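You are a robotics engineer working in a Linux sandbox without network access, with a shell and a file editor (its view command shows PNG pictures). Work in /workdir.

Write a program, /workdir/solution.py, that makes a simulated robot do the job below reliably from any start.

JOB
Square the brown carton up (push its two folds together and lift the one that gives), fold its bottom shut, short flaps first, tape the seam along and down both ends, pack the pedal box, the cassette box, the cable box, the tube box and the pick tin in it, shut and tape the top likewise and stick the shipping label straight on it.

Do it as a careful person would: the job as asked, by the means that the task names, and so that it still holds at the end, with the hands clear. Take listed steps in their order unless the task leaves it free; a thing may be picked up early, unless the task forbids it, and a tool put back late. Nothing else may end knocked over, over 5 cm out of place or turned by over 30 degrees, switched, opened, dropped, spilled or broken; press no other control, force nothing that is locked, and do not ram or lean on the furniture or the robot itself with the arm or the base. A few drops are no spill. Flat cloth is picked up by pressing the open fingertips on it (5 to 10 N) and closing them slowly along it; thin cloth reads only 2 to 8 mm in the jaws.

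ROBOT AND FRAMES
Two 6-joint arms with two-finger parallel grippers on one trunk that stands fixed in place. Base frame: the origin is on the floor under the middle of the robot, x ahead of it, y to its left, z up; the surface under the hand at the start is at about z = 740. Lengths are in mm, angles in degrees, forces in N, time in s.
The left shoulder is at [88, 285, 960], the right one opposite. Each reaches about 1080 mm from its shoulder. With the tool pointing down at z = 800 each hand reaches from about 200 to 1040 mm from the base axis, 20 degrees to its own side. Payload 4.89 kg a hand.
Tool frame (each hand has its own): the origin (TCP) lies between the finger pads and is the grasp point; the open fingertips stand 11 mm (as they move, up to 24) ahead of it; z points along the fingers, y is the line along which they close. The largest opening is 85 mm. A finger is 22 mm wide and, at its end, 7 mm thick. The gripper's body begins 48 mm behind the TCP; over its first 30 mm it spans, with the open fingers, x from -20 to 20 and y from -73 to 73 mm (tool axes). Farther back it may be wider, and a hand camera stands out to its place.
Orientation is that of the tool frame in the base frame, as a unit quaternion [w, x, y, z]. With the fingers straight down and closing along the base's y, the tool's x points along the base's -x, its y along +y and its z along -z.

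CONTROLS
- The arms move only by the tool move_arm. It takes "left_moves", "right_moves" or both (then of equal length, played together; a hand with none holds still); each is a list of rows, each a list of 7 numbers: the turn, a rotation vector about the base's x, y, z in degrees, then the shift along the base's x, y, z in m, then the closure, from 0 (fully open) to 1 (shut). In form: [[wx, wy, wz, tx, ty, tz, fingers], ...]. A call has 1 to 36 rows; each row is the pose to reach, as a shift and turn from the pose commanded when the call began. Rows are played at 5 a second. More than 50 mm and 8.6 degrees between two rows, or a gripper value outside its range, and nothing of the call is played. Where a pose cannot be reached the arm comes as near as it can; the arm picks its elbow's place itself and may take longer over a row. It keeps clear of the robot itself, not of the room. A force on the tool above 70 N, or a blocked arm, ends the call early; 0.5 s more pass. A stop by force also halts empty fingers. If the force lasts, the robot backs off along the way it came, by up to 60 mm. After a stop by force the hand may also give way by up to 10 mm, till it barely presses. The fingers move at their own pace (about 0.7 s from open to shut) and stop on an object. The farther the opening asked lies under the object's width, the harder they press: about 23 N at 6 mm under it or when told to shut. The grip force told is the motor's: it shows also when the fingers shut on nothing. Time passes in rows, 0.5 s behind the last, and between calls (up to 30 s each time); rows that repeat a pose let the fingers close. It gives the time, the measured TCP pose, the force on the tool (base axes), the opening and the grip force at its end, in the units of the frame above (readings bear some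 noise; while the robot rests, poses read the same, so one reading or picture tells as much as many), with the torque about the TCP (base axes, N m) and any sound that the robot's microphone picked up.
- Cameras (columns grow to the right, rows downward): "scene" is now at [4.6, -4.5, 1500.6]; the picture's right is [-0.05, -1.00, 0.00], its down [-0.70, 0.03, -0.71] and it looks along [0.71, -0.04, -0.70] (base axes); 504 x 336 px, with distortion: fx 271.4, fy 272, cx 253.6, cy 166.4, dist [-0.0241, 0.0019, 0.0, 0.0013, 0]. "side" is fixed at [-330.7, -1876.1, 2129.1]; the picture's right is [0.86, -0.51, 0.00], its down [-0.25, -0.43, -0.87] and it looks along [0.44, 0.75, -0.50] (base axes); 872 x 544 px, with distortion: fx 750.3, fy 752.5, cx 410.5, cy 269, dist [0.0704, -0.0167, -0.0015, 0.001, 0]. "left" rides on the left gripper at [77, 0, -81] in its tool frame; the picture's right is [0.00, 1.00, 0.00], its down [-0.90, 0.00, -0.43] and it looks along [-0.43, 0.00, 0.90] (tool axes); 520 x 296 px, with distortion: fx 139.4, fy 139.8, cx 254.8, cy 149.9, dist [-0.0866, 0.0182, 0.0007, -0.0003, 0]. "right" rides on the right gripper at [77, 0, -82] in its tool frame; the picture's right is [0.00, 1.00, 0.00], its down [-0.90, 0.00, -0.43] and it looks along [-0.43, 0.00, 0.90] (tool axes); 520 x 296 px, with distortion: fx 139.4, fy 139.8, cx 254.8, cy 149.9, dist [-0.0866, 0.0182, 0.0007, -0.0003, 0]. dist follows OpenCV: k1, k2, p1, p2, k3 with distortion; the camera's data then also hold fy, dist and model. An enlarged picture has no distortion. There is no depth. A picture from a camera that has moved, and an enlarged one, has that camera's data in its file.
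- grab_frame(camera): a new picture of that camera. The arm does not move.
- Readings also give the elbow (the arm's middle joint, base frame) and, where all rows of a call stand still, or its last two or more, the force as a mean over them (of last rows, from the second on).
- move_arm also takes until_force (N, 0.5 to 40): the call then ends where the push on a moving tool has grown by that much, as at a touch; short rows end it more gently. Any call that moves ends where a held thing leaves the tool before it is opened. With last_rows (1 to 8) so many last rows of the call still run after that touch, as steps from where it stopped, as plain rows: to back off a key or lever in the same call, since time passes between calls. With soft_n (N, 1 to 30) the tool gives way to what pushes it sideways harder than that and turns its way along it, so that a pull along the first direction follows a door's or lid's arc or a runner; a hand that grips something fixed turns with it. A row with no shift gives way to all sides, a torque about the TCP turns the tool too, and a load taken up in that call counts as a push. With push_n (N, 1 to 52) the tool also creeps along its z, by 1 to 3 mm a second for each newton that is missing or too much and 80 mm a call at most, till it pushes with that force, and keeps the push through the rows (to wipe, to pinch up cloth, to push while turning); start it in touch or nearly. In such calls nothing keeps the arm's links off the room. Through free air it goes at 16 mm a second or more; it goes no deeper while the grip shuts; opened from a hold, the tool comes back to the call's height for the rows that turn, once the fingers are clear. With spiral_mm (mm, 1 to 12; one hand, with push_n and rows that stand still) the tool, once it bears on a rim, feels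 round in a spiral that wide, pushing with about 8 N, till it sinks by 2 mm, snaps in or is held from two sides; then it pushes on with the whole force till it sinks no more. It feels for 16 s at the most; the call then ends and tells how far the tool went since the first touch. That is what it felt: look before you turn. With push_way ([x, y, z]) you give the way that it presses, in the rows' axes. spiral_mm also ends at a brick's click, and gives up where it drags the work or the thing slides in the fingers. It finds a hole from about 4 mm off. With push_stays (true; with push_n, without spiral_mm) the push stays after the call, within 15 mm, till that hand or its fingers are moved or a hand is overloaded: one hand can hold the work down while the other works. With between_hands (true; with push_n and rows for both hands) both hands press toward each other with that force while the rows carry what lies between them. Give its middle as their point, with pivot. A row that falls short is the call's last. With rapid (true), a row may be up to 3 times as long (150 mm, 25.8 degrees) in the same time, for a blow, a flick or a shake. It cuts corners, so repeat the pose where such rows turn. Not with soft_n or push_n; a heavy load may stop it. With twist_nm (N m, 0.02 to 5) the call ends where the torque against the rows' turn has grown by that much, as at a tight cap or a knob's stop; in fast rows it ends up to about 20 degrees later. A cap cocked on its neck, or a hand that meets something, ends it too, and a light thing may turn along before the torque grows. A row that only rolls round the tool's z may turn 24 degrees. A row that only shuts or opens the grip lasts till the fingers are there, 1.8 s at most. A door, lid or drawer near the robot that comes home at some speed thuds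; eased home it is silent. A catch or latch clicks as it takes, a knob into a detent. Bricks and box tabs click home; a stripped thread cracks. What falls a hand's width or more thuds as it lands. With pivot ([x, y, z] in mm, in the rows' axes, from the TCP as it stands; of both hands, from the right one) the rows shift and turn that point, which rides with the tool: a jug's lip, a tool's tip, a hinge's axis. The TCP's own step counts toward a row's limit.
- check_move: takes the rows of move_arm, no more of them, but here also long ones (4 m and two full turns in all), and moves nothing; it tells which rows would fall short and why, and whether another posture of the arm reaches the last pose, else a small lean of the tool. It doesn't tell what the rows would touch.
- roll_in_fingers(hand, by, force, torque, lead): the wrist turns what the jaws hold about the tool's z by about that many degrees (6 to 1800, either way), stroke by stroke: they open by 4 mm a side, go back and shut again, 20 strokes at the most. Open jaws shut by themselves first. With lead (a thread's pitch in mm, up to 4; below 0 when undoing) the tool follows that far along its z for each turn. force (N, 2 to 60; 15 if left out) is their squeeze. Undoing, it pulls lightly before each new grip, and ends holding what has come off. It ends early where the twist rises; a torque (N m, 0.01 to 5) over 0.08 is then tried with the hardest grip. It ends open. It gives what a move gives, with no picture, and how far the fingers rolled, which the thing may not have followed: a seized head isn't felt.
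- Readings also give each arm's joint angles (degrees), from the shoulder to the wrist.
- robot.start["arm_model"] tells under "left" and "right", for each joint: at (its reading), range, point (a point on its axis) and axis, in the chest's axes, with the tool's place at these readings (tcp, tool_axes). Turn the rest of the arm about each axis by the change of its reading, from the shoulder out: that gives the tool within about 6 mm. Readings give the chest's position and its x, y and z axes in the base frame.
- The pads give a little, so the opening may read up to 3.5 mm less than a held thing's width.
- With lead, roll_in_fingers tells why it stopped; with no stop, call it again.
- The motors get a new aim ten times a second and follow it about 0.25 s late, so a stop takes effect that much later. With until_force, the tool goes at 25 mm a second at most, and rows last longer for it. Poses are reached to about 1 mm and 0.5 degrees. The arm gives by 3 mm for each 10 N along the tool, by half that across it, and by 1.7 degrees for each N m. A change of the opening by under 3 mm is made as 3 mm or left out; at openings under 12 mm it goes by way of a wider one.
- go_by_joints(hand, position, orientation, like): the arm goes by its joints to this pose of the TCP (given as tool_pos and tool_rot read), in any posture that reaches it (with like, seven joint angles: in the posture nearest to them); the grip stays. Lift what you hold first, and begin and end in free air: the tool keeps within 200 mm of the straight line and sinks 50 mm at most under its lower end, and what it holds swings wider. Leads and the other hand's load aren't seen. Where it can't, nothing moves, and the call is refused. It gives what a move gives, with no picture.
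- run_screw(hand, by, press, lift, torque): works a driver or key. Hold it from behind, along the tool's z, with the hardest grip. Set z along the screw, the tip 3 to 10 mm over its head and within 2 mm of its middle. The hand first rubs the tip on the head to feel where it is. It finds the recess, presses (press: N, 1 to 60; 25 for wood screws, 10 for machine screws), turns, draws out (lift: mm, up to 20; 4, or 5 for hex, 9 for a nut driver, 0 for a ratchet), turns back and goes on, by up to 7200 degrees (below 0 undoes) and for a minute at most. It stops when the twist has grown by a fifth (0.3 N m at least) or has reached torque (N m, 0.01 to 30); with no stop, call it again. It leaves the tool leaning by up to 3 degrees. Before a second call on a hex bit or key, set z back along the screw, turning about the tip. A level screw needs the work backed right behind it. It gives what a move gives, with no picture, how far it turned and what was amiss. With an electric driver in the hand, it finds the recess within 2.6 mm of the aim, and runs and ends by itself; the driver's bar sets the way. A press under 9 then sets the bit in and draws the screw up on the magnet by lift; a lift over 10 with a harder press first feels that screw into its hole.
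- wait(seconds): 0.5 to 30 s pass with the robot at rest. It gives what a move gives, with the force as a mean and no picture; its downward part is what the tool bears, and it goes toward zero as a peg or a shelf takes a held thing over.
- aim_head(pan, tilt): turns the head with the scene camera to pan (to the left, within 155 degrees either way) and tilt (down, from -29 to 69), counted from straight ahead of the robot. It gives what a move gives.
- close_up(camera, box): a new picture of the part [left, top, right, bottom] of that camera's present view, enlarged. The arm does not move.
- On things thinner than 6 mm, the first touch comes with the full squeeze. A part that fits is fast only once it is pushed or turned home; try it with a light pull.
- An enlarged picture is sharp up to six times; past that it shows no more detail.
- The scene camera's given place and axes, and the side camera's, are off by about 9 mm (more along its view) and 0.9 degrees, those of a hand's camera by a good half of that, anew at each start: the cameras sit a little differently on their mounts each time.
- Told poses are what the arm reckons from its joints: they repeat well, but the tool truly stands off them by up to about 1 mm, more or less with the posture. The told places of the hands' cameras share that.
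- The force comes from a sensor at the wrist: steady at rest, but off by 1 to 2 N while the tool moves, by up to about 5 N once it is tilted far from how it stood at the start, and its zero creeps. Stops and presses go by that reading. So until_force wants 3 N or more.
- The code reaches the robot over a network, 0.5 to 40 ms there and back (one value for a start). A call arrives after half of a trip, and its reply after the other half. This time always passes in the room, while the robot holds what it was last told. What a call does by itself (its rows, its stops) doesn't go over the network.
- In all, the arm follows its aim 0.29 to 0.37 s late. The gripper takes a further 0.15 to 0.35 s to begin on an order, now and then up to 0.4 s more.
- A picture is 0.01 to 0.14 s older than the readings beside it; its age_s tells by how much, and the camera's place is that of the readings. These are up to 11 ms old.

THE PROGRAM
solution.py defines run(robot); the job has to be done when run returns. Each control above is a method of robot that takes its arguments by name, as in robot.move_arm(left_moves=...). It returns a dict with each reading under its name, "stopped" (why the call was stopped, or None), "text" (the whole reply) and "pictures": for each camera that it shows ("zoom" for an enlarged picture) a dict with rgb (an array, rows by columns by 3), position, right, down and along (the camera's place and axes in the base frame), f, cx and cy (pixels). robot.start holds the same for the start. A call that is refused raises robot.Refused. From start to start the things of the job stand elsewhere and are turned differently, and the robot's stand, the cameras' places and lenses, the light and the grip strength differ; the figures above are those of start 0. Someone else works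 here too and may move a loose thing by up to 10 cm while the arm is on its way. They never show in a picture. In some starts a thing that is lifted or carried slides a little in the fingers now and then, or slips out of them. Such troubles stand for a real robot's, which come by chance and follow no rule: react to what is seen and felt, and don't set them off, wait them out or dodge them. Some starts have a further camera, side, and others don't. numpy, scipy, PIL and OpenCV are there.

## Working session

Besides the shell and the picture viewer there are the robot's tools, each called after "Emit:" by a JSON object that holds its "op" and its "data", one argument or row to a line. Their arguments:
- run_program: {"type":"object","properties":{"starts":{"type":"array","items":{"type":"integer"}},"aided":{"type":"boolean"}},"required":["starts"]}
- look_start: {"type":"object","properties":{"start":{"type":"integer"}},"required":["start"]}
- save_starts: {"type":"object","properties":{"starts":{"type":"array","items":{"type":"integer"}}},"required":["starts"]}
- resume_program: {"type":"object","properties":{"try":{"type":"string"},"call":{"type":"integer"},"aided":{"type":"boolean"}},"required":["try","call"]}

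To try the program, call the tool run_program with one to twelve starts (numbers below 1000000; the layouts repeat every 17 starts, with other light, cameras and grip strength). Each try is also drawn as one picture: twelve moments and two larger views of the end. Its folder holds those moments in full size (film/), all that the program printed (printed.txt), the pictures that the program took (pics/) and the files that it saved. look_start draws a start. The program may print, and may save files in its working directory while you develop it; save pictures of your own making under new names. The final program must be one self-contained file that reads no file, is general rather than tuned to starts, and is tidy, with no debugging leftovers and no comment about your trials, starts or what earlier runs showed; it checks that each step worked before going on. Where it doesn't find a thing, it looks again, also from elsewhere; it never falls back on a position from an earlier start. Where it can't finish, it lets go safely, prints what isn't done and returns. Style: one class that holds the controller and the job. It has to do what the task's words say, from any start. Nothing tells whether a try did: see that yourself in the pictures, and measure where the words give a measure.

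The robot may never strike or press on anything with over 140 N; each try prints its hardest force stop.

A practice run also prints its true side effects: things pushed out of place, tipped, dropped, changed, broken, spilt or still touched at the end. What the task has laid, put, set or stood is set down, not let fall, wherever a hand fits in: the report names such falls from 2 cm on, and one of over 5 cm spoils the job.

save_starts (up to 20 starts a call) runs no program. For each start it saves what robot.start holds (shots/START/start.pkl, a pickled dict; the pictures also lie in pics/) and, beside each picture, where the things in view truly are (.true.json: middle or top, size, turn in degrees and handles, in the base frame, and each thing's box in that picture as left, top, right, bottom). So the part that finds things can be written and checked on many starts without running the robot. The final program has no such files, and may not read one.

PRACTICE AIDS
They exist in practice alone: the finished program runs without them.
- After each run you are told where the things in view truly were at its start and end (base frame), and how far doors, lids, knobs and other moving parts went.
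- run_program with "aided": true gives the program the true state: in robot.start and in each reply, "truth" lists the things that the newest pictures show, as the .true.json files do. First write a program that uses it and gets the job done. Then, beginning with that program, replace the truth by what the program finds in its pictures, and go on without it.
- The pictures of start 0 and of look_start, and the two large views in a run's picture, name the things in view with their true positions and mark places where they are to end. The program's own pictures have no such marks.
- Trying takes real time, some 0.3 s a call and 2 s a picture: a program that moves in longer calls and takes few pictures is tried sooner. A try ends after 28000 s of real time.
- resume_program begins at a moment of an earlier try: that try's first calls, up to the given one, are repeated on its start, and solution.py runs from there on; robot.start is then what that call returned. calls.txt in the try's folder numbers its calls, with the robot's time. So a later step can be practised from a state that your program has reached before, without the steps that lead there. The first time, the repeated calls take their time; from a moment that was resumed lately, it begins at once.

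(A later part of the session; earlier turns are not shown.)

```bash
cd /workdir && sed -n 1,330p src/3_job.py
```

```text
    # --------------------------------------------------------------------------- squaring it up

    def plan_spots(self):
        """Where there is room to square the carton up and to work on it, and how crowded a place is for it."""
        room, tall_room, edge = self.map_table()
        rim = outline(FLAT_HALF_WIDTH, FLAT_HALF_LENGTH, 20)
        ends = np.array([Y, -Y])

        def squaring_cost(state):
            place = Place(vec(*state[:2], 0), state[2])
            folds = at(place, ends * FLAT_HALF_LENGTH)
            walls = at(place, ends * HALF_LENGTH + vec(-30, 0, 0))
            return (10 * cramped(room(at(place, rim)), 12) + cramped(room(folds), 35) + cramped(tall_room(folds), 75)
                    + cramped(tall_room(walls), 90) + 5 * cramped(folds[:, 0], edge + 70)
                    + 5 * cramped(state[0], edge + 95) + np.sum(((state - vec(705, 0, 0)) / vec(7, 9, 2)) ** 2))

        def working_cost(state):
            middle = vec(*state, 0)
            walls = np.vstack([at(Place(middle, yaw), ends * HALF_LENGTH) for yaw in (0, 25, WORK_YAW)])
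            return (cramped(room(middle), 155) + cramped(tall_room(walls), 80) + cramped(state[0], edge + 100)
                    + np.sum(((state - vec(705, -15)) / vec(4, 3)) ** 2))

        def crowding(place):
            return 20 * cramped(room(at(place, rim)), 12) + cramped(place.p[0], edge + 100)

        squaring = min(product(range(660, 781, 10), range(-100, 101, 10), range(-20, 21, 5)),
                       key=lambda state: squaring_cost(vec(*state)))
        working = min(product(range(670, 741, 5), range(-50, 41, 5)), key=lambda state: working_cost(vec(*state)))
        return Place(vec(*squaring[:2], 0), squaring[2]), Place(vec(*working, 0), WORK_YAW), crowding

    def slide_flat_carton(self, goal, crowding):
        """Slide and turn the flat carton under two fingertips, stroke by stroke."""
        def on_top(place, hand, height):
            point = at(Place(place.p, place.yaw - skew), (0, 105 * SIDE[hand], height))
            return touching(point, -Z, rot(X, -15 * SIDE[hand]) @ down())

        for _ in range(8):
            start = self.find(FLAT)
            if distance(start, goal) < 15 and abs(wrap(start.yaw - goal.yaw)) < 5:
                return
            stroke = sliding_route(start, goal, crowding)[:8]
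            skew = (stroke[-1].yaw + start.yaw) / 2
            self.move(**{hand: [Pose(reachable(hand, on_top(start, hand, 0).p, 220), opening=SHUT),
                                on_top(start, hand, 45), Pose()] for hand in SIDE})
            if same_place(self.recheck(FLAT), start):
                unloaded = {hand: self.force(hand) for hand in SIDE}
                self.move(**{hand: [on_top(start, hand, 10), Pose()] for hand in SIDE}, step=12)
                heights = {hand: 10 - self.bear(hand, -Z, 7, unloaded[hand], 2.5, 6) for hand in SIDE}
                self.move(**{hand: [on_top(place, hand, heights[hand]) for place in stroke] for hand in SIDE}, step=15)
                self.places[FLAT] = stroke[-1]
            self.park(LEFT, RIGHT)
        raise RuntimeError("the flat carton does not slide into place")

    def push_folds(self, flat, firmness):
        """Push the folds together until the right one rises, and follow it up."""
        self.move(frame=flat, step=20, **{hand: [on_fold(hand, FLAT_HALF_LENGTH + 10, 8)] for hand in SIDE})
        self.move([on_fold(LEFT, FLAT_HALF_LENGTH + gap, 4) for gap in (10, -2)],
                  [on_fold(RIGHT, FLAT_HALF_LENGTH + gap, 7) for gap in (10, -2)], flat, step=4)
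        left, right = [], []
        for angle, squeeze in ((8, 4 + firmness), (16, 8 + firmness), (26, 4), (35, 2), (45, 1.5), (55, 1), (65, 0),
                               (75, 0), (90, 0)):
            y, lean = FLAT_HALF_LENGTH - 74 * (1 - cos(angle)) - squeeze, np.interp(angle, (45, 85), (15, 40))
            left.append(on_fold(LEFT, y, 4 + 14 * (sin(lean) - sin(15)), lean))
            right.append(on_fold(RIGHT, y, 2 + 148 * sin(angle), np.interp(angle, (35, 90), (15, 60))))
        self.move(left, right, flat, step=10)

    def take_by_end_walls(self, flat):
        """Change to a hold on both end walls without letting the carton fold up again."""
        self.hold = Hold(*flat.p[:2], flat.yaw, LYING, -60, 115)
        outward = rot(Z, flat.yaw) @ Y
        self.go(LEFT, self.off(LEFT, outward * 15 + Z * 40), step=20)
        self.go(LEFT, shifted(on_end_wall(LEFT, LYING, -60, 136), Z * 10)._replace(opening=SHUT),
                on_end_wall(LEFT, LYING, -60, 124), on_end_wall(LEFT, LYING, -60, 115), frame=flat, step=20)
        middle, high = vec(0, -116, LYING), Z * 60
        first, upright = on_fold(RIGHT, 0, 0, 60), on_end_wall(RIGHT, LYING, 0, 0)
        corner = rot(Y, -60) @ X * 42
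        way = [touching(middle + high, Y, between(first, upright, share).R) for share in np.linspace(0, 1, 13)]
        way += [touching(middle + high + (corner - high) * share, Y, rot(Y, -60 * share) @ upright.R)
                for share in np.linspace(0, 1, 9)[1:]]
        way += [touching(middle + corner * (1 - share), Y, rot(Y, -60) @ upright.R, OPEN * share)
                for share in np.linspace(0, 1, 7)[1:]]
        self.go(RIGHT, *way, frame=flat, step=8, turn=8.5)
        self.carry(gap=110)

    def open_carton(self, firmness):
        """From the flat carton to a square one that lies on its side between the hands."""
        goal, self.work_spot, crowding = self.plan_spots()
        self.slide_flat_carton(goal, crowding)
        flat = self.approach(FLAT, lambda place: self.move(frame=place, **{
            hand: [on_fold(hand, FLAT_HALF_LENGTH + 10, z) for z in (150, 60, 60)] for hand in SIDE}), LEFT, RIGHT)
        if distance(flat, goal) > 25:
            raise RuntimeError("the flat carton has been moved")
        self.push_folds(flat, next(firmness))
        self.take_by_end_walls(flat)
        lying = shifted(flat, Z * LYING)
        size = (2 * FLAT_HALF_WIDTH, 2 * HALF_LENGTH, 2 * HALF_WIDTH)
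        found = spot_box(self.look(SCENE, lying.p, 560), lying, size, 12, 3)
        self.note("square", found.place.p - lying.p, found.place.yaw - flat.yaw, found.fit, self.squeeze())
        if found.fit < 0.35 or self.squeeze() < 2:
            self.carry(gap=170, step=8)
            raise RuntimeError("the carton did not open")

    def overfold(self, angle):
        """Shear the held carton past square, so that its creases spring back to square."""
        shears = np.linspace(0, angle, 9)
        shifts = [rot(Z, self.hold.yaw) @ vec(sin(shear), cos(shear) - 1, 0) * 110
                  for shear in (*shears[1:], *shears[-2::-1])]
        self.move(step=12, **{hand: [self.off(hand, shift * SIDE[hand]) for shift in shifts] for hand in SIDE})

    def square_up(self):
        """From the flat carton to a square one that stands bottom up."""
        self.attempt(self.open_carton, iter((0, 2, 3, 1)), tries=4)
        self.tip_over(157)
        self.overfold(52)
        self.set_down(BOTTOM_UP)
        self.level, self.height = BOTTOM_UP, BOTTOM_UP + HINGE + 2
        self.bring_to_work()

    # ------------------------------------------------------------- the carton between the hands

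    def carry(self, step=20, **changes):
        """Move the hands as one pair on the carton's end walls."""
        start, self.hold = self.hold, self.hold._replace(**changes)
        turn = abs(self.hold.yaw - start.yaw) + abs(self.hold.pitch - start.pitch)
        holds = [Hold(*hold) for hold in np.linspace(start, self.hold, int(turn / 7.5) + 2)[1:]]
        self.move(**{hand: [holding(hand, hold) for hold in holds] for hand in SIDE}, step=step)

    def squeeze(self):
        """The force with which the hands press the carton between them."""
        return (self.force(LEFT) - self.force(RIGHT)) @ rot(Z, self.hold.yaw) @ Y / 2

    def flank(self, pitch):
        """Bring the hands beside the standing carton's end walls."""
        def beside(place, up):
            return Hold(*place.p[:2], place.yaw, self.level + up, pitch, 140)

        self.find(CARTON)
        place = self.approach(CARTON, lambda seen: self.move(
            **{hand: [holding(hand, beside(seen, 130))] for hand in SIDE}), LEFT, RIGHT)
        self.hold = beside(place, 130)
        self.carry(level=self.level, step=40)

    def seize(self, pitch):
        """With the hands beside the end walls: pitch them and take hold."""
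        self.carry(pitch=pitch, gap=140)
        idle = self.squeeze()
        self.carry(gap=110)
        self.note("seize", self.squeeze() - idle)
        if self.squeeze() - idle < 3:
            raise RuntimeError("the carton is not between the hands")

    def set_down(self, level):
        self.carry(level=level + 8)
        self.carry(level=level, step=4)
        self.carry(gap=120, step=6)
        self.carry(gap=140)

    def tip_over(self, level):
        """Turn the held carton by a quarter in the air, its near side upward."""
        self.carry(level=level)
        self.carry(x=self.work_spot.p[0], y=self.work_spot.p[1], yaw=0, pitch=30)

    def bring_to_work(self):
        """With the hands beside the standing carton: set it on the work spot."""
        level = self.hold.level
        self.seize(-20)
        self.carry(level=level + 6)
        self.carry(x=self.work_spot.p[0], y=self.work_spot.p[1], yaw=self.work_spot.yaw)
        self.set_down(level)
        self.places[CARTON], self.hold = self.work_spot, None
        self.park(LEFT, RIGHT)
        self.find(CARTON)

    def on_work_spot(self, place):
        return distance(place, self.work_spot) < 35 and abs(place.yaw - self.work_spot.yaw) < 9

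    def centre_carton(self):
        """Find the standing carton, and fetch it back if it has been moved off the work spot."""
        if not self.on_work_spot(self.find(CARTON)):
            self.flank(-20)
            self.bring_to_work()

    def approach_carton(self, hover, *hands):
        self.centre_carton()
        place = self.approach(CARTON, hover, *hands)
        if not self.on_work_spot(place):
            raise RuntimeError("the carton has been moved")
        return place

    def turn_upright(self):
        """Two quarter turns, from bottom up to bottom down."""
        def take_hold():
            self.flank(-60)
            self.seize(-60)

        self.attempt(take_hold)
        self.tip_over(157)
        self.set_down(LYING)
        self.seize(-60)
        self.tip_over(110)
        self.set_down(UPRIGHT + 2)
        self.level, self.height = UPRIGHT, UPRIGHT + HINGE + 2
        self.bring_to_work()

    # ---------------------------------------------------------------------------------- the flaps

    def fold_short_flaps(self):
        """Crease both short flaps, then hold them shut: the right hand lies across one, the left presses the other."""
        hinge = self.level + HINGE

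        def creasing(hand, angle, back=0.0, up=0.0):
            side, lean = SIDE[hand], 40 if hand == LEFT else np.interp(angle, (0, 60), (0, 10))
            return rolling_on_flap(vec(0, (110 + back) * side, hinge + up), Y * side, angle, 54,
                                   rot(X, -lean * side) @ down(-90 * side), 40, angle / 45)

        def across(angle, lean, up=0.0):
            point, _ = on_flap(vec(-33, -110, hinge), -Y, angle, 63)
            return tips_at(point + vec(0, -2 * cos(angle), up), rot(X, lean) @ down(), OPEN, (0, -46))

        def pressing(angle, back=0.0, up=0.0):
            return rolling_on_flap(vec(6, 110 + back, hinge + up), Y, angle, 60, rot(X, -55) @ down(-90), SHUT,
                                   angle / 30)

        def hover(place):
            self.move([Pose(vec(0, 190, hinge + 143), rot(X, -40) @ down(-90), 40)],
                      [Pose(vec(0, -170, hinge + 143), down(90), 40)], place)

        carton = self.approach_carton(hover, LEFT, RIGHT)
        self.move(frame=carton, **{hand: [creasing(hand, 0, 22), creasing(hand, 0, 10)] for hand in SIDE})
        self.move(frame=carton, step=15, **{hand: [creasing(hand, angle) for angle in range(0, 101, 10)]
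                                            for hand in SIDE})
        self.move(frame=carton, step=30, **{hand: [*(creasing(hand, angle) for angle in (80, 60, 40)),
                                                   creasing(hand, 30, 10, 25)] for hand in SIDE})
        self.note("creased", self.drift(carton))
        carton = self.recheck(CARTON)
        self.move([pressing(35, 10, 35), pressing(35)], [across(35, 0, 35), across(35, 0)], carton, step=30)
        angles = range(40, 91, 10)
        self.move([pressing(angle) for angle in (*angles, 99)],
                  [*(across(angle, min(14, 0.7 * (angle - 35))) for angle in (*angles, 94)),
                   *(across(94 + 3 * share, 14 - 14 * share) for share in (0.25, 0.5, 0.75, 1))], carton, step=15)

    def fold_long_flaps(self, splayed):
        """Fold the far long flap with the left hand, then the near one with the right, which ends on both."""
        hinge = self.level + HINGE + CARD

        def on_far(angle, y=42.0, back=0.0):
            point, inward = on_flap(vec(74, y, hinge), X, angle, np.interp(angle, (0, 30), (68, 62)))
            return touching(point + X * back + inward * angle / 30, inward, rot(Y, 25) @ rot(X, -30) @ down(-90))

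        def on_near(angle, back=0.0, up=0.0):
            point, _ = on_flap(vec(-74, -30, hinge), -X, angle, np.interp(angle, (0, 60), (65, 56)))
            return tips_at(point + vec(18 - back, 0, up), rot(X, 25) @ down(90), 36, (11, 0))

        carton = self.places[CARTON]
        along = rot(Z, carton.yaw) @ Y
        self.go(LEFT, self.off(LEFT, Z * 35 + along * 45), self.off(LEFT, Z * 40 + along * 90),
                placed(carton, on_far(0, 160, 30)))
        self.note("short flaps", self.drift(carton))
        carton = self.recheck(CARTON)
        self.go(LEFT, on_far(0, back=25), on_far(0, back=5), frame=carton)
        angles = (0, 5, 10, 15, *range(20, 91, 10))
        if not self.move([placed(carton, on_far(angle)) for angle in angles],
                         [self.off(RIGHT, -Z * np.interp(angle, (0, 40), (0, 6))) for angle in angles],
                         step=15, until_force=14):
            raise RuntimeError("the far long flap jams")
        self.move([self.off(LEFT, -Z * 7)], [self.off(RIGHT, Z * 100), placed(carton, on_near(-splayed, 12, 50)),
                                             placed(carton, on_near(-splayed, 12))])
        if not self.go(RIGHT, *(on_near(angle) for angle in (*range(-splayed, 91, 10), 94)),
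                       frame=carton, step=15, until_force=15):
            raise RuntimeError("the near long flap jams")

    def shut(self, splayed):
        """Fold the upper flaps shut, the short ones first; the left hand is left holding them."""
        self.height = self.level + HINGE + 2
        self.fold_short_flaps()
        self.fold_long_flaps(splayed)
        carton, self.height = self.places[CARTON], self.level + LID
        axes = rot(Z, carton.yaw)
        self.go(LEFT, self.off(LEFT, axes @ vec(0, 10, 25)), placed(carton, on_seam(self.height, 17)), step=20)
        unloaded = self.force(LEFT)
        self.go(LEFT, on_seam(self.height, -3), frame=carton, step=10)
        self.go(RIGHT, self.off(RIGHT, axes @ vec(0, -15, 30)), self.off(RIGHT, axes @ vec(-150, -40, 70)),
                Pose(vec(600, -420, TRAVEL), down(90)))
        self.hold_seam(unloaded)

    def hold_seam(self, unloaded):
        """Make the left hand's touch on the long flaps a firm one, and see that they are down under it."""
        self.bear(LEFT, -Z, 15, unloaded, 2.0, 7)
        pressed, seen = self.force(LEFT)[2] - unloaded[2], self.glance(CARTON)
        self.note("held", pressed, self.pose(LEFT).p[2] - on_seam(self.height, 0).p[2], self.drift(self.places[CARTON]))
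        if not seen or pressed < 9 or self.pose(LEFT).p[2] > on_seam(self.height, 5).p[2]:
            raise RuntimeError("the flaps are not shut")
        self.places[CARTON] = seen

    def splay_near_flap(self):
        """Bend the near long flap outward, out of the packing hand's way, while the far one is held."""
        def astride(hand, angle=0.0, up=0.0, opening=30.0):
            side, swing = SIDE[hand], rot(Y, SIDE[hand] * angle)
            hinge = vec(74 * side, 35 * side, UPRIGHT + HINGE + CARD)
            return Pose(hinge + swing @ vec(2 * side, 0, 69 + up), swing @ down(-90 * side), opening)

        carton = self.approach_carton(lambda seen: self.move(
            frame=seen, **{hand: [astride(hand, up=90), astride(hand, up=55)] for hand in SIDE}), LEFT, RIGHT)
        if not self.move([astride(LEFT)], [astride(RIGHT)], carton, step=20, until_force=8):
            raise RuntimeError("the fingers do not get astride the long flaps")
        self.grip(SHUT, LEFT, RIGHT)
        self.note("pinched", self.pose(LEFT).opening, self.pose(RIGHT).opening)
        self.go(RIGHT, *(astride(RIGHT, angle, 0, SHUT) for angle in (*np.linspace(0, 75, 11), 66, 56, 47, 38)),
                frame=carton)
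        self.grip(30, RIGHT)
        self.go(RIGHT, astride(RIGHT, 38, 65), frame=carton)
        self.grip(30, LEFT)
        self.go(LEFT, astride(LEFT, up=65), frame=carton)
        self.park(LEFT, RIGHT)

    # ------------------------------------------------------------------------------------- taping

    def approach_gun(self, hover):
        place = self.approach(GUN, hover, RIGHT)
        self.gun_home = self.gun_home or place
        return place

    def turn_gun(self, goal_of):
        """Slide the tape gun round on the table, from where it is found to the place that follows from that."""
        def upright(place, up=0.0):
            return placed(place, Pose(vec(25, 0, 2 + up), down()))

        place = self.approach_gun(lambda seen: self.go(
            RIGHT, upright(seen, 230)._replace(opening=45), upright(seen, 90), Pose()))
```

```bash
cd /workdir && sed -n 331,620p src/3_job.py; cat dev.py; cat tools/off.py; cat tools/dry.py; cat tmp/h2.py
```

```text
        if not self.go(RIGHT, upright(place), step=20, until_force=8):
            raise RuntimeError("the fingers do not get round the tape gun's handle")
        self.grip(8, RIGHT)
        self.places[GUN] = goal_of(place)
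        self.go(RIGHT, upright(self.places[GUN]), step=12, turn=4)
        self.grip(45, RIGHT)
        self.park(RIGHT)
        self.find(GUN)

    def take_gun(self):
        """Grip the tape gun and lift it."""
        def hover(place):
            over = placed(place, gun_grip())
            self.go(RIGHT, Pose(reachable(RIGHT, over.p, 250), down(90), 45), shifted(over, Z * 110), Pose())

        if wrist_slack(self.find(GUN)) < 10:
            self.turn_gun(within_wrist_range)
        grip = placed(self.approach_gun(hover), gun_grip())
        self.go(RIGHT, shifted(grip, Z * 60))
        if not self.go(RIGHT, grip, step=15, until_force=12):
            raise RuntimeError("the fingers do not get round the tape gun's handle")
        self.grip(8, RIGHT)
        if not 12 < self.pose(RIGHT).opening < 28:
            raise RuntimeError("the tape gun's handle is not in the fingers")
        self.loads[RIGHT] = Load(GUN, grip._replace(opening=50))
        self.go(RIGHT, self.off(RIGHT, Z * 70), step=15)
        self.go(RIGHT, self.off(RIGHT, Z * 110))

    def check_grip_on_gun(self):
        """Look how the tape gun sits in the fingers by now; gives that grip."""
        hand = self.pose(RIGHT)
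        grip = grip_on_gun(self.look(RIGHT, hand.p + hand.R @ vec(50, 0, 40), 380), hand)
        self.loads[RIGHT] = Load(GUN, placed(self.places[GUN], grip)._replace(opening=50))
        self.note("gun grip", grip.p, angle_between(grip, gun_grip()))
        return grip

    def run_tape(self):
        """One strip: up the far end wall, along the seam and down the near end wall, where it is cut."""
        carton, top, grip = self.places[CARTON], self.height, gun_grip()
        along = rot(Z, carton.yaw) @ Y

        def roll(*way, **options):
            poses = (with_roller_at(grip, y, top + z, lean) for y, z, lean in way)
            return self.go(RIGHT, *poses, frame=carton, **options)

        roll((-165, 60, -5), (-165, 40, -5), step=30, turn=6)
        grip = self.check_grip_on_gun()
        if angle_between(grip, gun_grip()) > 15 or distance(grip, gun_grip()) > 35:
            raise RuntimeError("the tape gun has slid in the fingers")
        roll((-165, -20, -5), (-145, -53, -5), step=30, turn=6)
        unloaded = self.force(RIGHT)
        roll((-124, -53, -5), step=6)
        carton = shifted(carton, along * (self.bear(RIGHT, along, 6.5, unloaded, 0.6, 12) - 2))
        self.note("far wall", (unloaded - self.force(RIGHT)) @ rot(Z, carton.yaw), (carton.p - self.places[CARTON].p) @ along)
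        roll((-122, -4, -5), step=10)
        roll((-127, 2, -5), (-126, 11, -5), (-118, 19, -5), (-105, 19, -5), (-105, 19, -5), step=6)
        unloaded = self.force(RIGHT)
        roll((-105, 12, -5), step=4)
        grip = shifted(grip, X * self.bear(RIGHT, -Z, 7, unloaded, 2.5, 12))
        self.note("top", (unloaded - self.force(RIGHT)) @ rot(Z, carton.yaw), grip.p)
        if not roll((-20, 12, 0), step=10, until_force=8):
            self.log("BLOCKED")
            self.go(RIGHT, self.off(RIGHT, Z * 15), step=10)
            roll((-20, 24, 0), (-20, 12, 0), step=10)
        self.note("mid", (unloaded - self.force(RIGHT)) @ rot(Z, carton.yaw))
        self.go(LEFT, self.off(LEFT, Z * 20 + along * 10), placed(carton, beside_seam(top, 22)))
        idle = self.force(LEFT)
        self.go(LEFT, beside_seam(top, -8), frame=carton, step=6)
        self.bear(LEFT, -Z, 26, idle, 2.3, 8)
        self.note("side hold", idle - self.force(LEFT))
        roll((60, 10.5, 25), (104, 9, 42), step=12)
        self.note("end", (unloaded - self.force(RIGHT)) @ rot(Z, carton.yaw))
        roll((114, 12, 46), (124, 11, 52), (133, 6, 58), (133, -6, 58), step=6)
        unloaded = self.force(RIGHT)
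        roll((124, -8, 58), step=6)
        carton = shifted(carton, -along * (self.bear(RIGHT, -along, 6.5, unloaded, 0.8, 12) - 2))
        self.note("near wall", (unloaded - self.force(RIGHT)) @ rot(Z, carton.yaw), (carton.p - self.places[CARTON].p) @ along)
        roll((122, -51, 58), step=6)
        self.note("down", (unloaded - self.force(RIGHT)) @ rot(Z, carton.yaw))
        roll((122, -51, 50), turn=3)
        self.heard = ""
        for lean in range(47, 28, -3):
            roll((122, -51, lean), turn=1.5)
            if "snap" in self.heard:
                break
        else:
            raise RuntimeError("the tape does not tear off")
        self.note("cut", lean, (unloaded - self.force(RIGHT)) @ rot(Z, carton.yaw))
        roll((150, -48, lean + 3), step=10)
        self.go(LEFT, self.off(LEFT, vec(30, 60, 60)))
        self.park(LEFT)

    def is_taped(self):
        """Look at the seam and both end walls; the far one shows only to the right hand's camera."""
        carton, top = self.find(CARTON), self.height
        view = self.look(SCENE, carton.p + Z * top / 2, 480)
        covers = [tape_cover(view, carton, (0, -105, top), (0, 105, top)),
                  tape_cover(view, carton, (0, HALF_LENGTH, top - 10), (0, HALF_LENGTH, top - 38))]
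        self.go(RIGHT, Pose(at(carton, (-115, -288, top + 110)), rot(X, 25) @ down(), OPEN), Pose())
        view = self.look(RIGHT, at(carton, (0, -HALF_LENGTH, top - 25)), 300)
        covers.append(tape_cover(view, carton, (0, -HALF_LENGTH, top - 10), (0, -HALF_LENGTH, top - 38)))
        self.park(RIGHT)
        self.note("tape", covers)
        return min(covers) > 0.8

    def lay_strip(self):
        """Tape the seam. The left hand holds the flaps down, from folding them or anew."""
        if distance(self.aim[LEFT], placed(self.places[CARTON], on_seam(self.height, -6))) > 25:
            self.park(LEFT)
            carton = self.approach_carton(lambda seen: self.go(LEFT, on_seam(self.height, 110, 60), frame=seen), LEFT)
            unloaded = self.force(LEFT)
            self.go(LEFT, on_seam(self.height, 15, 60), on_seam(self.height, -3), frame=carton, step=10)
            self.hold_seam(unloaded)
        self.take_gun()
        self.run_tape()
        self.check_grip_on_gun()
        self.put_back(RIGHT)
        self.park(RIGHT)
        if not self.is_taped():
            raise RuntimeError("the tape does not cover the seam and both ends")

    def tidy_gun(self):
        place = self.find(GUN)
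        if distance(place, self.gun_home) > 15 or abs(wrap(place.yaw - self.gun_home.yaw)) > 6:
            self.turn_gun(lambda _: self.gun_home)

    def tape(self):
        self.gun_home = None
        self.attempt(self.lay_strip, tries=4, hands=[RIGHT])
        self.attempt(self.tidy_gun)

    # ------------------------------------------------------------------------------------ packing

    def pick(self, item):
        _, width, height = item.size

        def over(place, up):
            pose = tips_at(place.p + Z * (height / 2 - item.depth + up), down(wrap(place.yaw, 180)), width)
            return pose._replace(opening=width + 16)

        def hover(place):
            self.go(LEFT, over(place, 0)._replace(p=reachable(LEFT, place.p, 220)), over(place, item.depth + 60),
                    Pose())

        self.find(item.name)
        place = self.approach(item.name, hover, LEFT)
        self.go(LEFT, over(place, item.depth + 15))
        if not self.go(LEFT, over(place, 0), step=10, until_force=8):
            raise RuntimeError(f"the fingers do not get round the {item.name}")
        self.grip(width - 8, LEFT)
        if abs(self.pose(LEFT).opening - width) > 5:
            raise RuntimeError(f"the {item.name} is not in the fingers")
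        self.loads[LEFT] = Load(item.name, over(place, 0))
        self.go(LEFT, self.off(LEFT, Z * 20), step=10)
        self.go(LEFT, self.off(LEFT, Z * 80), Pose(reachable(LEFT, place.p, 275)))

    def stow(self, item):
        """Lower the held item into the carton until it stands on something, and let go."""
        _, width, height = item.size
        R, low_edge = rot(X, item.lean) @ down(), np.sign(item.lean) * width / 2
        middle = vec(6 if item.lean else 12, item.along, item.on + height / 2)
        tips = middle - vec(0, low_edge, height / 2) - R @ vec(0, -low_edge, height - item.depth)
        goal = tips_at(tips, R, width)._replace(opening=None)
        entry = shifted(goal, R[:, 2] * (275 - goal.p[2]) / R[2, 2])
        self.go(LEFT, entry, frame=self.places[CARTON])
        carton = self.recheck(CARTON)
        self.go(LEFT, entry, frame=carton)
        if self.go(LEFT, shifted(goal, -R[:, 2] * 30), frame=carton, step=10, until_force=8):
            self.go(LEFT, shifted(goal, -Z * 12), frame=carton, step=8, until_force=4)
        self.note(item.name, (self.pose(LEFT).p - placed(carton, goal).p) @ rot(Z, carton.yaw), self.pose(LEFT).opening)
        if self.pose(LEFT).p[2] > goal.p[2] + 28:
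            self.go(LEFT, entry, frame=carton)
            raise RuntimeError(f"the {item.name} does not go down into the carton")
        self.let_go(LEFT, width + 8)
        self.go(LEFT, shifted(goal, -R[:, 2] * 40), frame=carton, step=10)
        self.go(LEFT, entry._replace(opening=None), Pose(R=down(), opening=OPEN), Pose(), frame=carton)
        view = self.look(LEFT, at(carton, middle), 320)
        share = np.mean(coloured(view.rgb, item.colour)[silhouette(view, [at(carton, block(item.size, middle))])])
        self.note("share", share)
        self.park(LEFT)

    def pack_item(self, item):
        self.centre_carton()
        self.pick(item)
        self.stow(item)

    def pack(self):
        self.attempt(self.splay_near_flap)
        for item in ITEMS:
            self.attempt(self.pack_item, item, tries=5)

    # ---------------------------------------------------------------------------------- the label

    def take_label(self):
        """Pinch the label where it stands out over the feeder's edge, and lift it off."""
        def pinch(back=0.0, up=0.0):
            R = pinching(0, 25)
            return tips_at(vec(-65, 0, 2 + up) - R[:, 2] * back, R)._replace(opening=24)

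        def hover(place):
            self.go(RIGHT, Pose(reachable(RIGHT, at(place, (-140, 0, 0)), 295), down(place.yaw - 90), 24),
                    placed(place, pinch(60, 60)), Pose())

        self.centre_carton()
        self.find(LABEL)
        place = self.approach(LABEL, hover, RIGHT)
        self.go(RIGHT, pinch(45), frame=place)
        self.go(RIGHT, pinch(), frame=place, step=10)
        self.grip(SHUT, RIGHT)
        self.go(RIGHT, self.off(RIGHT, rot(Z, place.yaw) @ vec(-17, 0, 170)), step=8)
        self.go(RIGHT, Pose(vec(650, -400, TRAVEL), pinching(50, 45)), Pose(vec(700, -200, TRAVEL), pinching(100, 45)),
                step=25, turn=5)
        seen = self.glance(LABEL)
        self.note("label left", seen)
        if seen:
            raise RuntimeError("the label is still on its feeder")

    def stick_label(self):
        """Let the label's far end touch, lay the rest down over it, let go and dab it on."""
        self.attempt(self.take_label)
        carton, top, R = self.recheck(CARTON), self.height + 2, pinching(90, 45)

        def laying(y, height, opening=SHUT):
            return tips_at(vec(-36, y, top + height), R)._replace(opening=opening)

        def dabbing(y, height):
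            return tips_at(vec(-36, y, top + height), rot(X, -15) @ down(-90))

        self.go(RIGHT, laying(25, 160), frame=carton, step=25, turn=5)
        self.go(RIGHT, laying(25, 123), *(laying(80 - 136 * cos(angle), 136 * sin(angle)) for angle in (50, 35, 20, 5)),
                frame=carton, step=8)
        self.go(LEFT, dabbing(50, 100), dabbing(50, 15), frame=carton)
        unloaded = self.force(LEFT)
        self.go(LEFT, dabbing(50, -2), frame=carton, step=5)
        depth = -2 - self.bear(LEFT, -Z, 8, unloaded, 2.0, 6)
        self.go(RIGHT, *[laying(-56, 14, 12)] * 4, laying(-90, 18, 12), frame=carton, step=5)
        self.go(RIGHT, self.off(RIGHT, vec(-25, -50, 70)), Pose(vec(700, -300, TRAVEL), pinching(100, 45)))
        self.park(RIGHT)
        for y in (68, 25, 0, -25, -48, -68):
            self.go(LEFT, self.off(LEFT, Z * 14), placed(carton, dabbing(y, 12)))
            self.go(LEFT, dabbing(y, depth), Pose(), frame=carton, step=6)
        self.park(LEFT)
        carton = self.find(CARTON)
        found = spot_block(self.look(SCENE, carton.p + Z * top, 420), "white", LABEL_SIZE, self.height)
        self.note("label", found and ((found.place.p - carton.p) @ rot(Z, carton.yaw), wrap(found.place.yaw - carton.yaw - 90, 180), found.fit))
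        if not found or found.fit < 0.8 or abs(wrap(found.place.yaw - carton.yaw - 90, 180)) > 5:
            raise RuntimeError("the label does not lie flat and straight on the carton")

    # ------------------------------------------------------------------------------------ the job

    def note(self, *values):
        pass

    def log(self, *values):
        pass

    def drift(self, place):
        pass

    def steps(self):
        return [("look the table over", lambda: self.attempt(self.survey)),
                ("square the carton up", self.square_up),
                ("fold the bottom shut", lambda: self.attempt(self.shut, 0)),
                ("tape the bottom", self.tape),
                ("turn the carton upright", self.turn_upright),
                ("pack the five things", self.pack),
                ("fold the top shut", lambda: self.attempt(self.shut, 40)),
                ("tape the top", self.tape),
                ("stick the label on", self.stick_label)]

    def work(self):
        steps = self.steps()
        for index, (_, step) in enumerate(steps):
            try:
                step()
            except RuntimeError as trouble:
                print(f"Giving up: {trouble}. Not done: {'; '.join(name for name, _ in steps[index:])}.")
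                with suppress(RuntimeError):
                    self.release(LEFT, RIGHT)
                return
        print("The carton is packed, taped and labelled.")


def run(robot):
    CartonPacker(robot).work()
import time, pickle, traceback
import packer
from packer import *
np.set_printoptions(precision=1, suppress=True, linewidth=220)
def fmt(v):
    if isinstance(v,(float,np.floating)): return f'{v:.2f}' if abs(v)<2 else f'{v:.1f}'
    if isinstance(v,Place): return f'({v.p[0]:.0f},{v.p[1]:.0f},{v.yaw:.1f})'
    if isinstance(v,(tuple,list)): return '('+' '.join(fmt(x) for x in v)+')'
    return str(v)
class Dev(CartonPacker):
    verbose=False
    def __init__(s, robot):
        s.T={}; s.n=0; s.t0=time.time(); s.collect(robot.start); s.fmax=0; super().__init__(robot)
    def collect(s,r):
        for t in r.get('truth') or []: s.T[t['name'].replace('brown carton ','')]=dict(t,stamp=s.n)
    def call(s,control,**a):
        s.n+=1; r=super().call(control,**a); s.collect(r)
        if r.get('stopped') and 'by as much as was asked' not in r['stopped']: print(f'[{s.n}] STOP',r['stopped'][:150])
        if control=='move_arm' and 'short' in r['text']: print(f'[{s.n}] SHORT',[l[:200] for l in r['text'].split('\n') if 'short' in l])
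        h=[l for l in r['text'].split('\n') if 'heard' in l and 'rip' not in l]
        if h: (s.note if 'snap' in h[0] else s.log)(h[0][:80])
        if r.get('stopped') and 'left the tool' in r['stopped'] and s.loads:
            s.log('SLIP',[l.name for l in s.loads.values()],[s.pose(k).p for k in s.loads],'since',r['t']-s.gripped)
        if not s.loads and 't' in r: s.gripped=r['t']
        if s.trace and control=='move_arm': s.snap()
        return r
    trace=None
    def snap(s):
        cam,p,span=s.trace; n=s.n; s.T0=dict(s.T); v=s.look(cam,p,span); cv2.imwrite(f'tr_{n:03d}.png',v.rgb[...,::-1].clip(0,255)); s.n=n
        new={k:t for k,t in s.T.items() if t['stamp']>n}
        t=new.get('inside'); fl=' '.join(f"{k.replace(' flap','').replace('bottom','b').replace('top','t')}={t['now']:.0f}" for k,t in sorted(new.items()) if 'flap' in k and abs(t['now'])>3)
        s.log('F',s.force(LEFT),s.force(RIGHT),t and (vec(*t['top'][:2]),t['yaw']),fl)
        for t in new.values(): t['stamp']=n
    def note(s,*a):
        line=' '.join([f"[{s.n}] t={s.state['t']:.0f}",*map(fmt,a)])
        print(line,file=open('notes.txt','a'))
        if s.verbose and a[0]!='glance': print(line)
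    def log(s,*a): print(f"[{s.n}] t={s.state['t']:.0f}",*map(fmt,a))
    def true(s,k,key='centre'): return vec(*s.T[k][key])-Z*s.table
    def true_flat(s):
        t=s.T['inside']; return Place(vec(*t['top'][:2],0)+rot(Z,t['yaw']+90)@vec(45,-75,0),t['yaw']+90)
    def true_gun(s):
        t=s.T['red tape gun']; return Place(vec(*t['handles'][0])-Z*s.table,t['yaw'])
    def glance(s,name,*a,**k):
        sight=s.sights[name]; fits=[]
        def spy(view,p):
            f=sight.spot(view,p); fits.append(f); return f
        s.sights[name]=sight._replace(spot=spy)
        try: r=super().glance(name,*a,**k)
        finally: s.sights[name]=sight
        s.note('glance',name,*([fits[-1].place,fits[-1].fit] if fits[-1] else []))
        if (r is None and not (name==LABEL and s.level)) or (name in s.watch): s.log('see' if r else 'MISS',name,*([fits[-1].place,fits[-1].fit] if fits[-1] else []))
        return r
    watch=()
    def play(s,first=0,last=99):
        for k,(name,step) in enumerate(s.steps()):
            if first<=k<=last:
                try: step()
                except Exception:
                    s.log('FAILED',k,traceback.format_exc()[-500:]); return False
                s.note('DONE',k,name,f'real {time.time()-s.t0:.0f}',*([s.wall()] if s.T else []))
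                pickle.dump({a:getattr(s,a,None) for a in KEEP},open(f'state{k}.pkl','wb'))
        s.log('ALL DONE'); return True
    def push_folds(s,flat,*a):
        if s.T: s.note('flat err',err(flat,s.true_flat()))
        return super().push_folds(flat,*a)
    def drift(s,place):
        seen=s.glance(CARTON)
        return seen and ((seen.p-place.p)@rot(Z,place.yaw),seen.yaw-place.yaw)
    def calibrate(s):
        super().calibrate(); s.note('mounts',np.concatenate(list(s.mounts.values())))
    def wall(s):
        k=max(('left wall','right wall','back wall'),key=lambda k:s.T.get(k,{'stamp':-1})['stamp']); t=s.T.get(k)
        return t and ('wall',t['now'] if k!='back wall' else 180-t['now'])
    def restore(s,run,k):
        for a,v in pickle.load(open(f'/workdir/runs/{run}/state{k}.pkl','rb')).items(): setattr(s,a,v)
KEEP='table aim lenses gains mounts places level height hold work_spot gun_home'.split()
def err(a,b,period=360): return f"({(a.p-b.p)[0]:.1f},{(a.p-b.p)[1]:.1f},{wrap(a.yaw-b.yaw,period):.1f})"
import sys,json,pickle,glob,os; sys.path[:0]=['/workdir','/workdir/tools']
from packer import *
import packer
from mont import mont
np.set_printoptions(precision=1,suppress=True,linewidth=200)
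def rundir(r): return glob.glob(f'/workdir/runs/{r}*')[0]
def state(r,k=0): return pickle.load(open(f'{rundir(r)}/state{k}.pkl','rb'))
def load(r,n,cam=SCENE,st=None):
    st=st or state(r); f=glob.glob(f'{rundir(r)}/pics/{int(n):03d}_*.png')[0]; j=json.load(open(f[:-4]+'.json'))
    rgb=cv2.imread(f)[...,::-1].astype(np.float32)*st['gains'].get(cam,1)
    v=View(rgb.astype(np.float32),vec(*j['position'])-Z*st['table'],np.column_stack([j[a] for a in('right','down','along')]),j['f'],vec(j['cx'],j['cy']))
    return remounted(v,st['mounts'][cam])
def bgr(v): return np.ascontiguousarray(v.rgb.clip(0,255).astype(np.uint8)[...,::-1])
def dots(im,v,pts,c=(0,255,0)):
    for p in project(v,np.reshape(pts,(-1,3))): cv2.circle(im,(int(p[0]*8),int(p[1]*8)),6,c,-1,cv2.LINE_AA,3)
    return im
def show(ims,cols=3,w=490):
    if os.path.exists('/workdir/tmp/m.png'): os.remove('/workdir/tmp/m.png')
    mont([cv2.resize(i,(w,int(i.shape[0]*w/i.shape[1])),interpolation=cv2.INTER_AREA) for i in ims],'/workdir/tmp/m.png',cols)
def picmap(r):
    """call number -> picture number"""
    d=rundir(r); fs=[int(os.path.basename(f)[:3]) for f in sorted(glob.glob(d+'/pics/*.png'))]; fs=[f for f in fs if f]
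    cs=[int(l.split()[0]) for l in open(d+'/calls.txt') if 'close_up' in l or 'grab_frame' in l]
    return dict(zip(cs[::-1],fs[::-1]))
def pic(r,call,cam=SCENE,st=None): return load(r,picmap(r)[call],cam,st)
def logged(r,word): return [int(l[1:l.index(']')]) for l in open(rundir(r)+('/notes.txt' if os.path.exists(rundir(r)+'/notes.txt') else '/printed.txt')) if l.startswith('[') and word in l]
import sys,io,contextlib,traceback; sys.path[:0]=['/workdir','/workdir/tools']
import kin, packer
from packer import *
from layouts import truth
np.set_printoptions(precision=0,suppress=True,linewidth=200)
packer.spot_box=lambda v,n,*a: Found(n,1); packer.tape_cover=lambda *a:1; packer.grip_on_gun=lambda *a: gun_grip(); packer.spot_block=lambda *a: Found(Place(vec(0,0,0),140),1); packer.coloured=lambda *a: np.ones((30,30),bool)
import warnings; warnings.simplefilter('ignore')
class Fk(kin.Fake):
    stage=''; Refused=KeyError
    def __init__(s): s.bad={}; super().__init__()
    def reply(s):
        r=super().reply(); r['text']='heard: snap'; return r
    def flag(s,k,v):
        k=(s.stage,k); s.bad[k]=min(s.bad.get(k,999),round(v))
    def trace(s,h,rows):
        p0,R0=s.pose[h]; q=s.q[h].copy(); out=[]; last=(p0,R0); A=kin.ARM[h]
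        for r in rows:
            p=p0+vec(*r[3:6])*1000; R=turned(r[:3])@R0; q,e,m=A.follow([(p,R)],q)[0]; q[2]=max(q[2],3); out.append((q.copy(),e,m))
        return out,(p,R)
    def check_move(s,right_moves):
        o,_=s.trace(RIGHT,right_moves); return dict(text='fall short' if any(e>1 or m.min()<0 for q,e,m in o) else 'ok')
    def move_arm(s,**a):
        tr={}; fn=[f.name for f in traceback.extract_stack() if f.filename.endswith('packer.py') and f.name not in('move','send','go','call','<lambda>','grip','approach')]; s.stage='/'.join(fn[-2:])
        for h in SIDE:
            rows=a.get(h+'_moves')
            if not rows: continue
            tr[h],s.pose[h]=s.trace(h,rows); n=len(rows); s.q[h]=tr[h][-1][0]; s.g[h]=max(rows[-1][6],0)
            for q,e,m in tr[h]:
                if e>1: s.flag(h[0]+' reach',-e)
                if m.min()<2.5: s.flag(f'{h[0]} j{m.argmin()+1}',m.min())
                if abs(q[4])<12 or abs(q[4])>168: s.flag(h[0]+' sing',min(abs(q[4]),180-abs(q[4])))
                low=kin.ARM[h].fk(q)[2][3:,2].min()
                if low<822: s.flag(h[0]+' low',low)
        for i in range(0,n,2):
            C=[kin.caps(h,tr[h][i][0] if h in tr else s.q[h]) for h in SIDE]
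            big=min(kin.gap(C[0][:3],C[1])[0],kin.gap(C[0],C[1][:3])[0])
            if big<50: s.flag('armgap',big)
            g=kin.gap(*C)[0]
            if g<5: s.flag('gap',g)
        s.t+=n/5+.5; return s.reply()
    def aim_head(s,**a): return s.reply()
class Dry(CartonPacker):
    def __init__(s,i,work=None):
        super().__init__(Fk()); T=s.T=truth(i); s.work=work; s.i=i
        for it in ITEMS: t=T.get(it.name) or T['pedal box']; s.places[it.name]=Place(vec(*t['centre'])-Z*740,t['yaw'])
        t=T['brown carton inside']; s.places[FLAT]=Place(vec(*t['top'][:2],0)+rot(Z,t['yaw']+90)@vec(45,-75,0),wrap(t['yaw']+90))
        t=T.get('red tape gun',dict(handles=[[705,-400,769]],yaw=0)); s.places[GUN]=Place(vec(*t['handles'][0])-Z*740,t['yaw'])
        t=T.get('shipping label',dict(centre=[800,-500,815],yaw=-90)); s.places[LABEL]=Place(vec(*t['centre'])-Z*740,wrap(t['yaw']+90,180))
    def find(s,n): s.places[n]=s.places[n]._replace(yaw=wrap(s.places[n].yaw)); return s.places[n]
    def glance(s,n,*a): return None if n==LABEL and s.aim[RIGHT].opening==0 else s.places[n]
    def hold_seam(s,u): pass
    def attempt(s,step,*a,**k): return step(*a)
    def bear(s,*a): return 0
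    def experiment(s,*a): pass
    def survey(s): s.park(LEFT,RIGHT)
    def is_square(s,f): return True
    def squeeze(s): return 9 if s.hold.gap<114 else 0
    def look(s,*a): return View(np.zeros((30,30,3),np.float32),vec(0,0,700),np.eye(3),100,vec(0,0))
    def pose(s,h):
        p=super().pose(h); return p._replace(opening=p.opening+8 if h==LEFT else 20)
    def map_table(s):
        gun,label=s.places[GUN],s.places[LABEL]; discs=[(at(gun,(x,0,0)),14) for x in range(-55,80,15)]+[(at(gun,GUN_HUB),55),(at(gun,GUN_ROLLER),20),(label.p,85)]
        v=View(np.zeros((1000,1000,3)),vec(730,0,10000),np.diag([1.,-1,-1]),10000,vec(500,500)); t=s.T.get('white order tray') or dict(centre=np.mean([s.places[i.name].p for i in ITEMS],0),yaw=s.places['pedal box'].yaw,size=[240,300,12])
        tall=silhouette(v,[at(s.places[it.name],block(it.size)) for it in ITEMS]); tray=silhouette(v,[at(Place(vec(*t['centre'][:2],0),t['yaw']),block(t['size']))])
        return room_around(v,tall|tray,discs),room_around(v,tall,discs),[548,536,602,550,430,428,492,476,592,592,546,578,586,606,546,602,586][s.i]
    def plan_spots(s):
        g,W,cr=super().plan_spots(); w=W.p[:2]; room,tall,_=s.map_table(); rim=outline(126,184,10); f=s.places[FLAT]; route=sliding_route(f,g,cr); ends=np.array([Y,-Y])
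        walls=np.vstack([at(Place(vec(*w,0),y),ends*114) for y in (0,25,50)])
        if s.work is not None or not VERB: print(s.i,w,end=' ')
        else: print(s.i,'flat',f.p[:2],round(f.yaw),'->',g.p[:2],g.yaw,'route',len(route),round(min(room(at(p,rim)).min() for p in route)),'folds',room(at(g,ends*184)),tall(at(g,ends*184)),'work',w,room(vec(*w,0)),round(tall(walls).min()),end=' ')
        return g,(W if s.work is None else Place(vec(*s.work,0),50)),cr
    def take_gun(s):
        g=super().take_gun(); s.branch=round(s.places[GUN].yaw-s.gun_home.yaw); return g
VERB=0
def dry(i,work=None):
    o=io.StringIO()
    with contextlib.redirect_stdout(o):
        d=Dry(i,work)
        try:
            for name,step in d.steps(): step()
        except Exception: print(traceback.format_exc()[-400:])
        print('br',getattr(d,'branch',0),'t',round(d.robot.t),'\n    ','; '.join(f'{k[0]} {k[1]} {v}' for k,v in d.robot.bad.items()))
    return o.getvalue()
if __name__=='__main__':
    from multiprocessing import Pool
    for o in Pool(2).starmap(dry,eval(sys.argv[1])): print(o,end='')
import sys; sys.path.insert(0,'tools')
from off import *
import time
H=pickle.load(open('tmp/held_all.pkl','rb'))
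def fit(view,hand,grip,hub,radius):
    dark=cv2.morphologyEx(blur(np.log(view.rgb[...,0]+8),0.6),cv2.MORPH_BLACKHAT,np.ones((9,9))).clip(0,.4)
    ring=np.array([(radius*cos(a),radius*sin(a),0) for a in range(0,360,6)])
    def pts(state):
        return hand.p+(hub+state[:3]+ring@rot(Y,state[3]).T-grip.p)@(hand.R@grip.R.T).T
    soft=blur(dark,2.5); sharp=blur(dark,0.8)
    starts=sorted((vec(x,0,z,0) for x,z in product(range(-30,31,3),range(-45,25,3))),key=lambda s:-sample(view,soft,pts(s)).mean())[:8]
    s,top=max((climb(lambda s:sample(view,sharp,pts(s)).mean(),start,(2,2,2,2)) for start in starts),key=lambda r:r[1])
    return s,top,np.mean(sample(view,sharp,pts(s))>.08)
for tag,v,h in H:
    t=time.time(); s,top,q=fit(v,h,gun_grip(),GUN_HUB,35); print(tag,s,round(top,3),round(q,2),round(time.time()-t,2))
g=Pose(vec(45,0,8),rot(Y,-40)@down(180)); G=gun_grip(); M=G.R@g.R.T
print('expected',G.p+M@(GUN_HUB-g.p)-GUN_HUB,rotvec(M))
```

```bash
cd /workdir; ls runs | tail -30; grep -l "left the tool" runs/*/printed.txt
```

```text
051_start0
052_start0
053_start0
054_start0
055_start0
056_start0
057_start0
058_start0
059_start0
060_start34
060_start35
060_start36
060_start37
061_start38
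061_start39
061_start40
061_start41
061_start42
061_start43
061_start44
062_start40
063_start42
064_start42
065_start40
065_start43
065_start45
065_start48
066_start40
066_start43
066_start48
runs/054_start0/printed.txt
runs/056_start0/printed.txt
runs/057_start0/printed.txt
runs/058_start0/printed.txt
runs/060_start36/printed.txt
runs/060_start37/printed.txt
runs/061_start39/printed.txt
runs/061_start42/printed.txt
runs/063_start42/printed.txt
runs/066_start40/printed.txt
runs/066_start43/printed.txt
runs/066_start48/printed.txt
```

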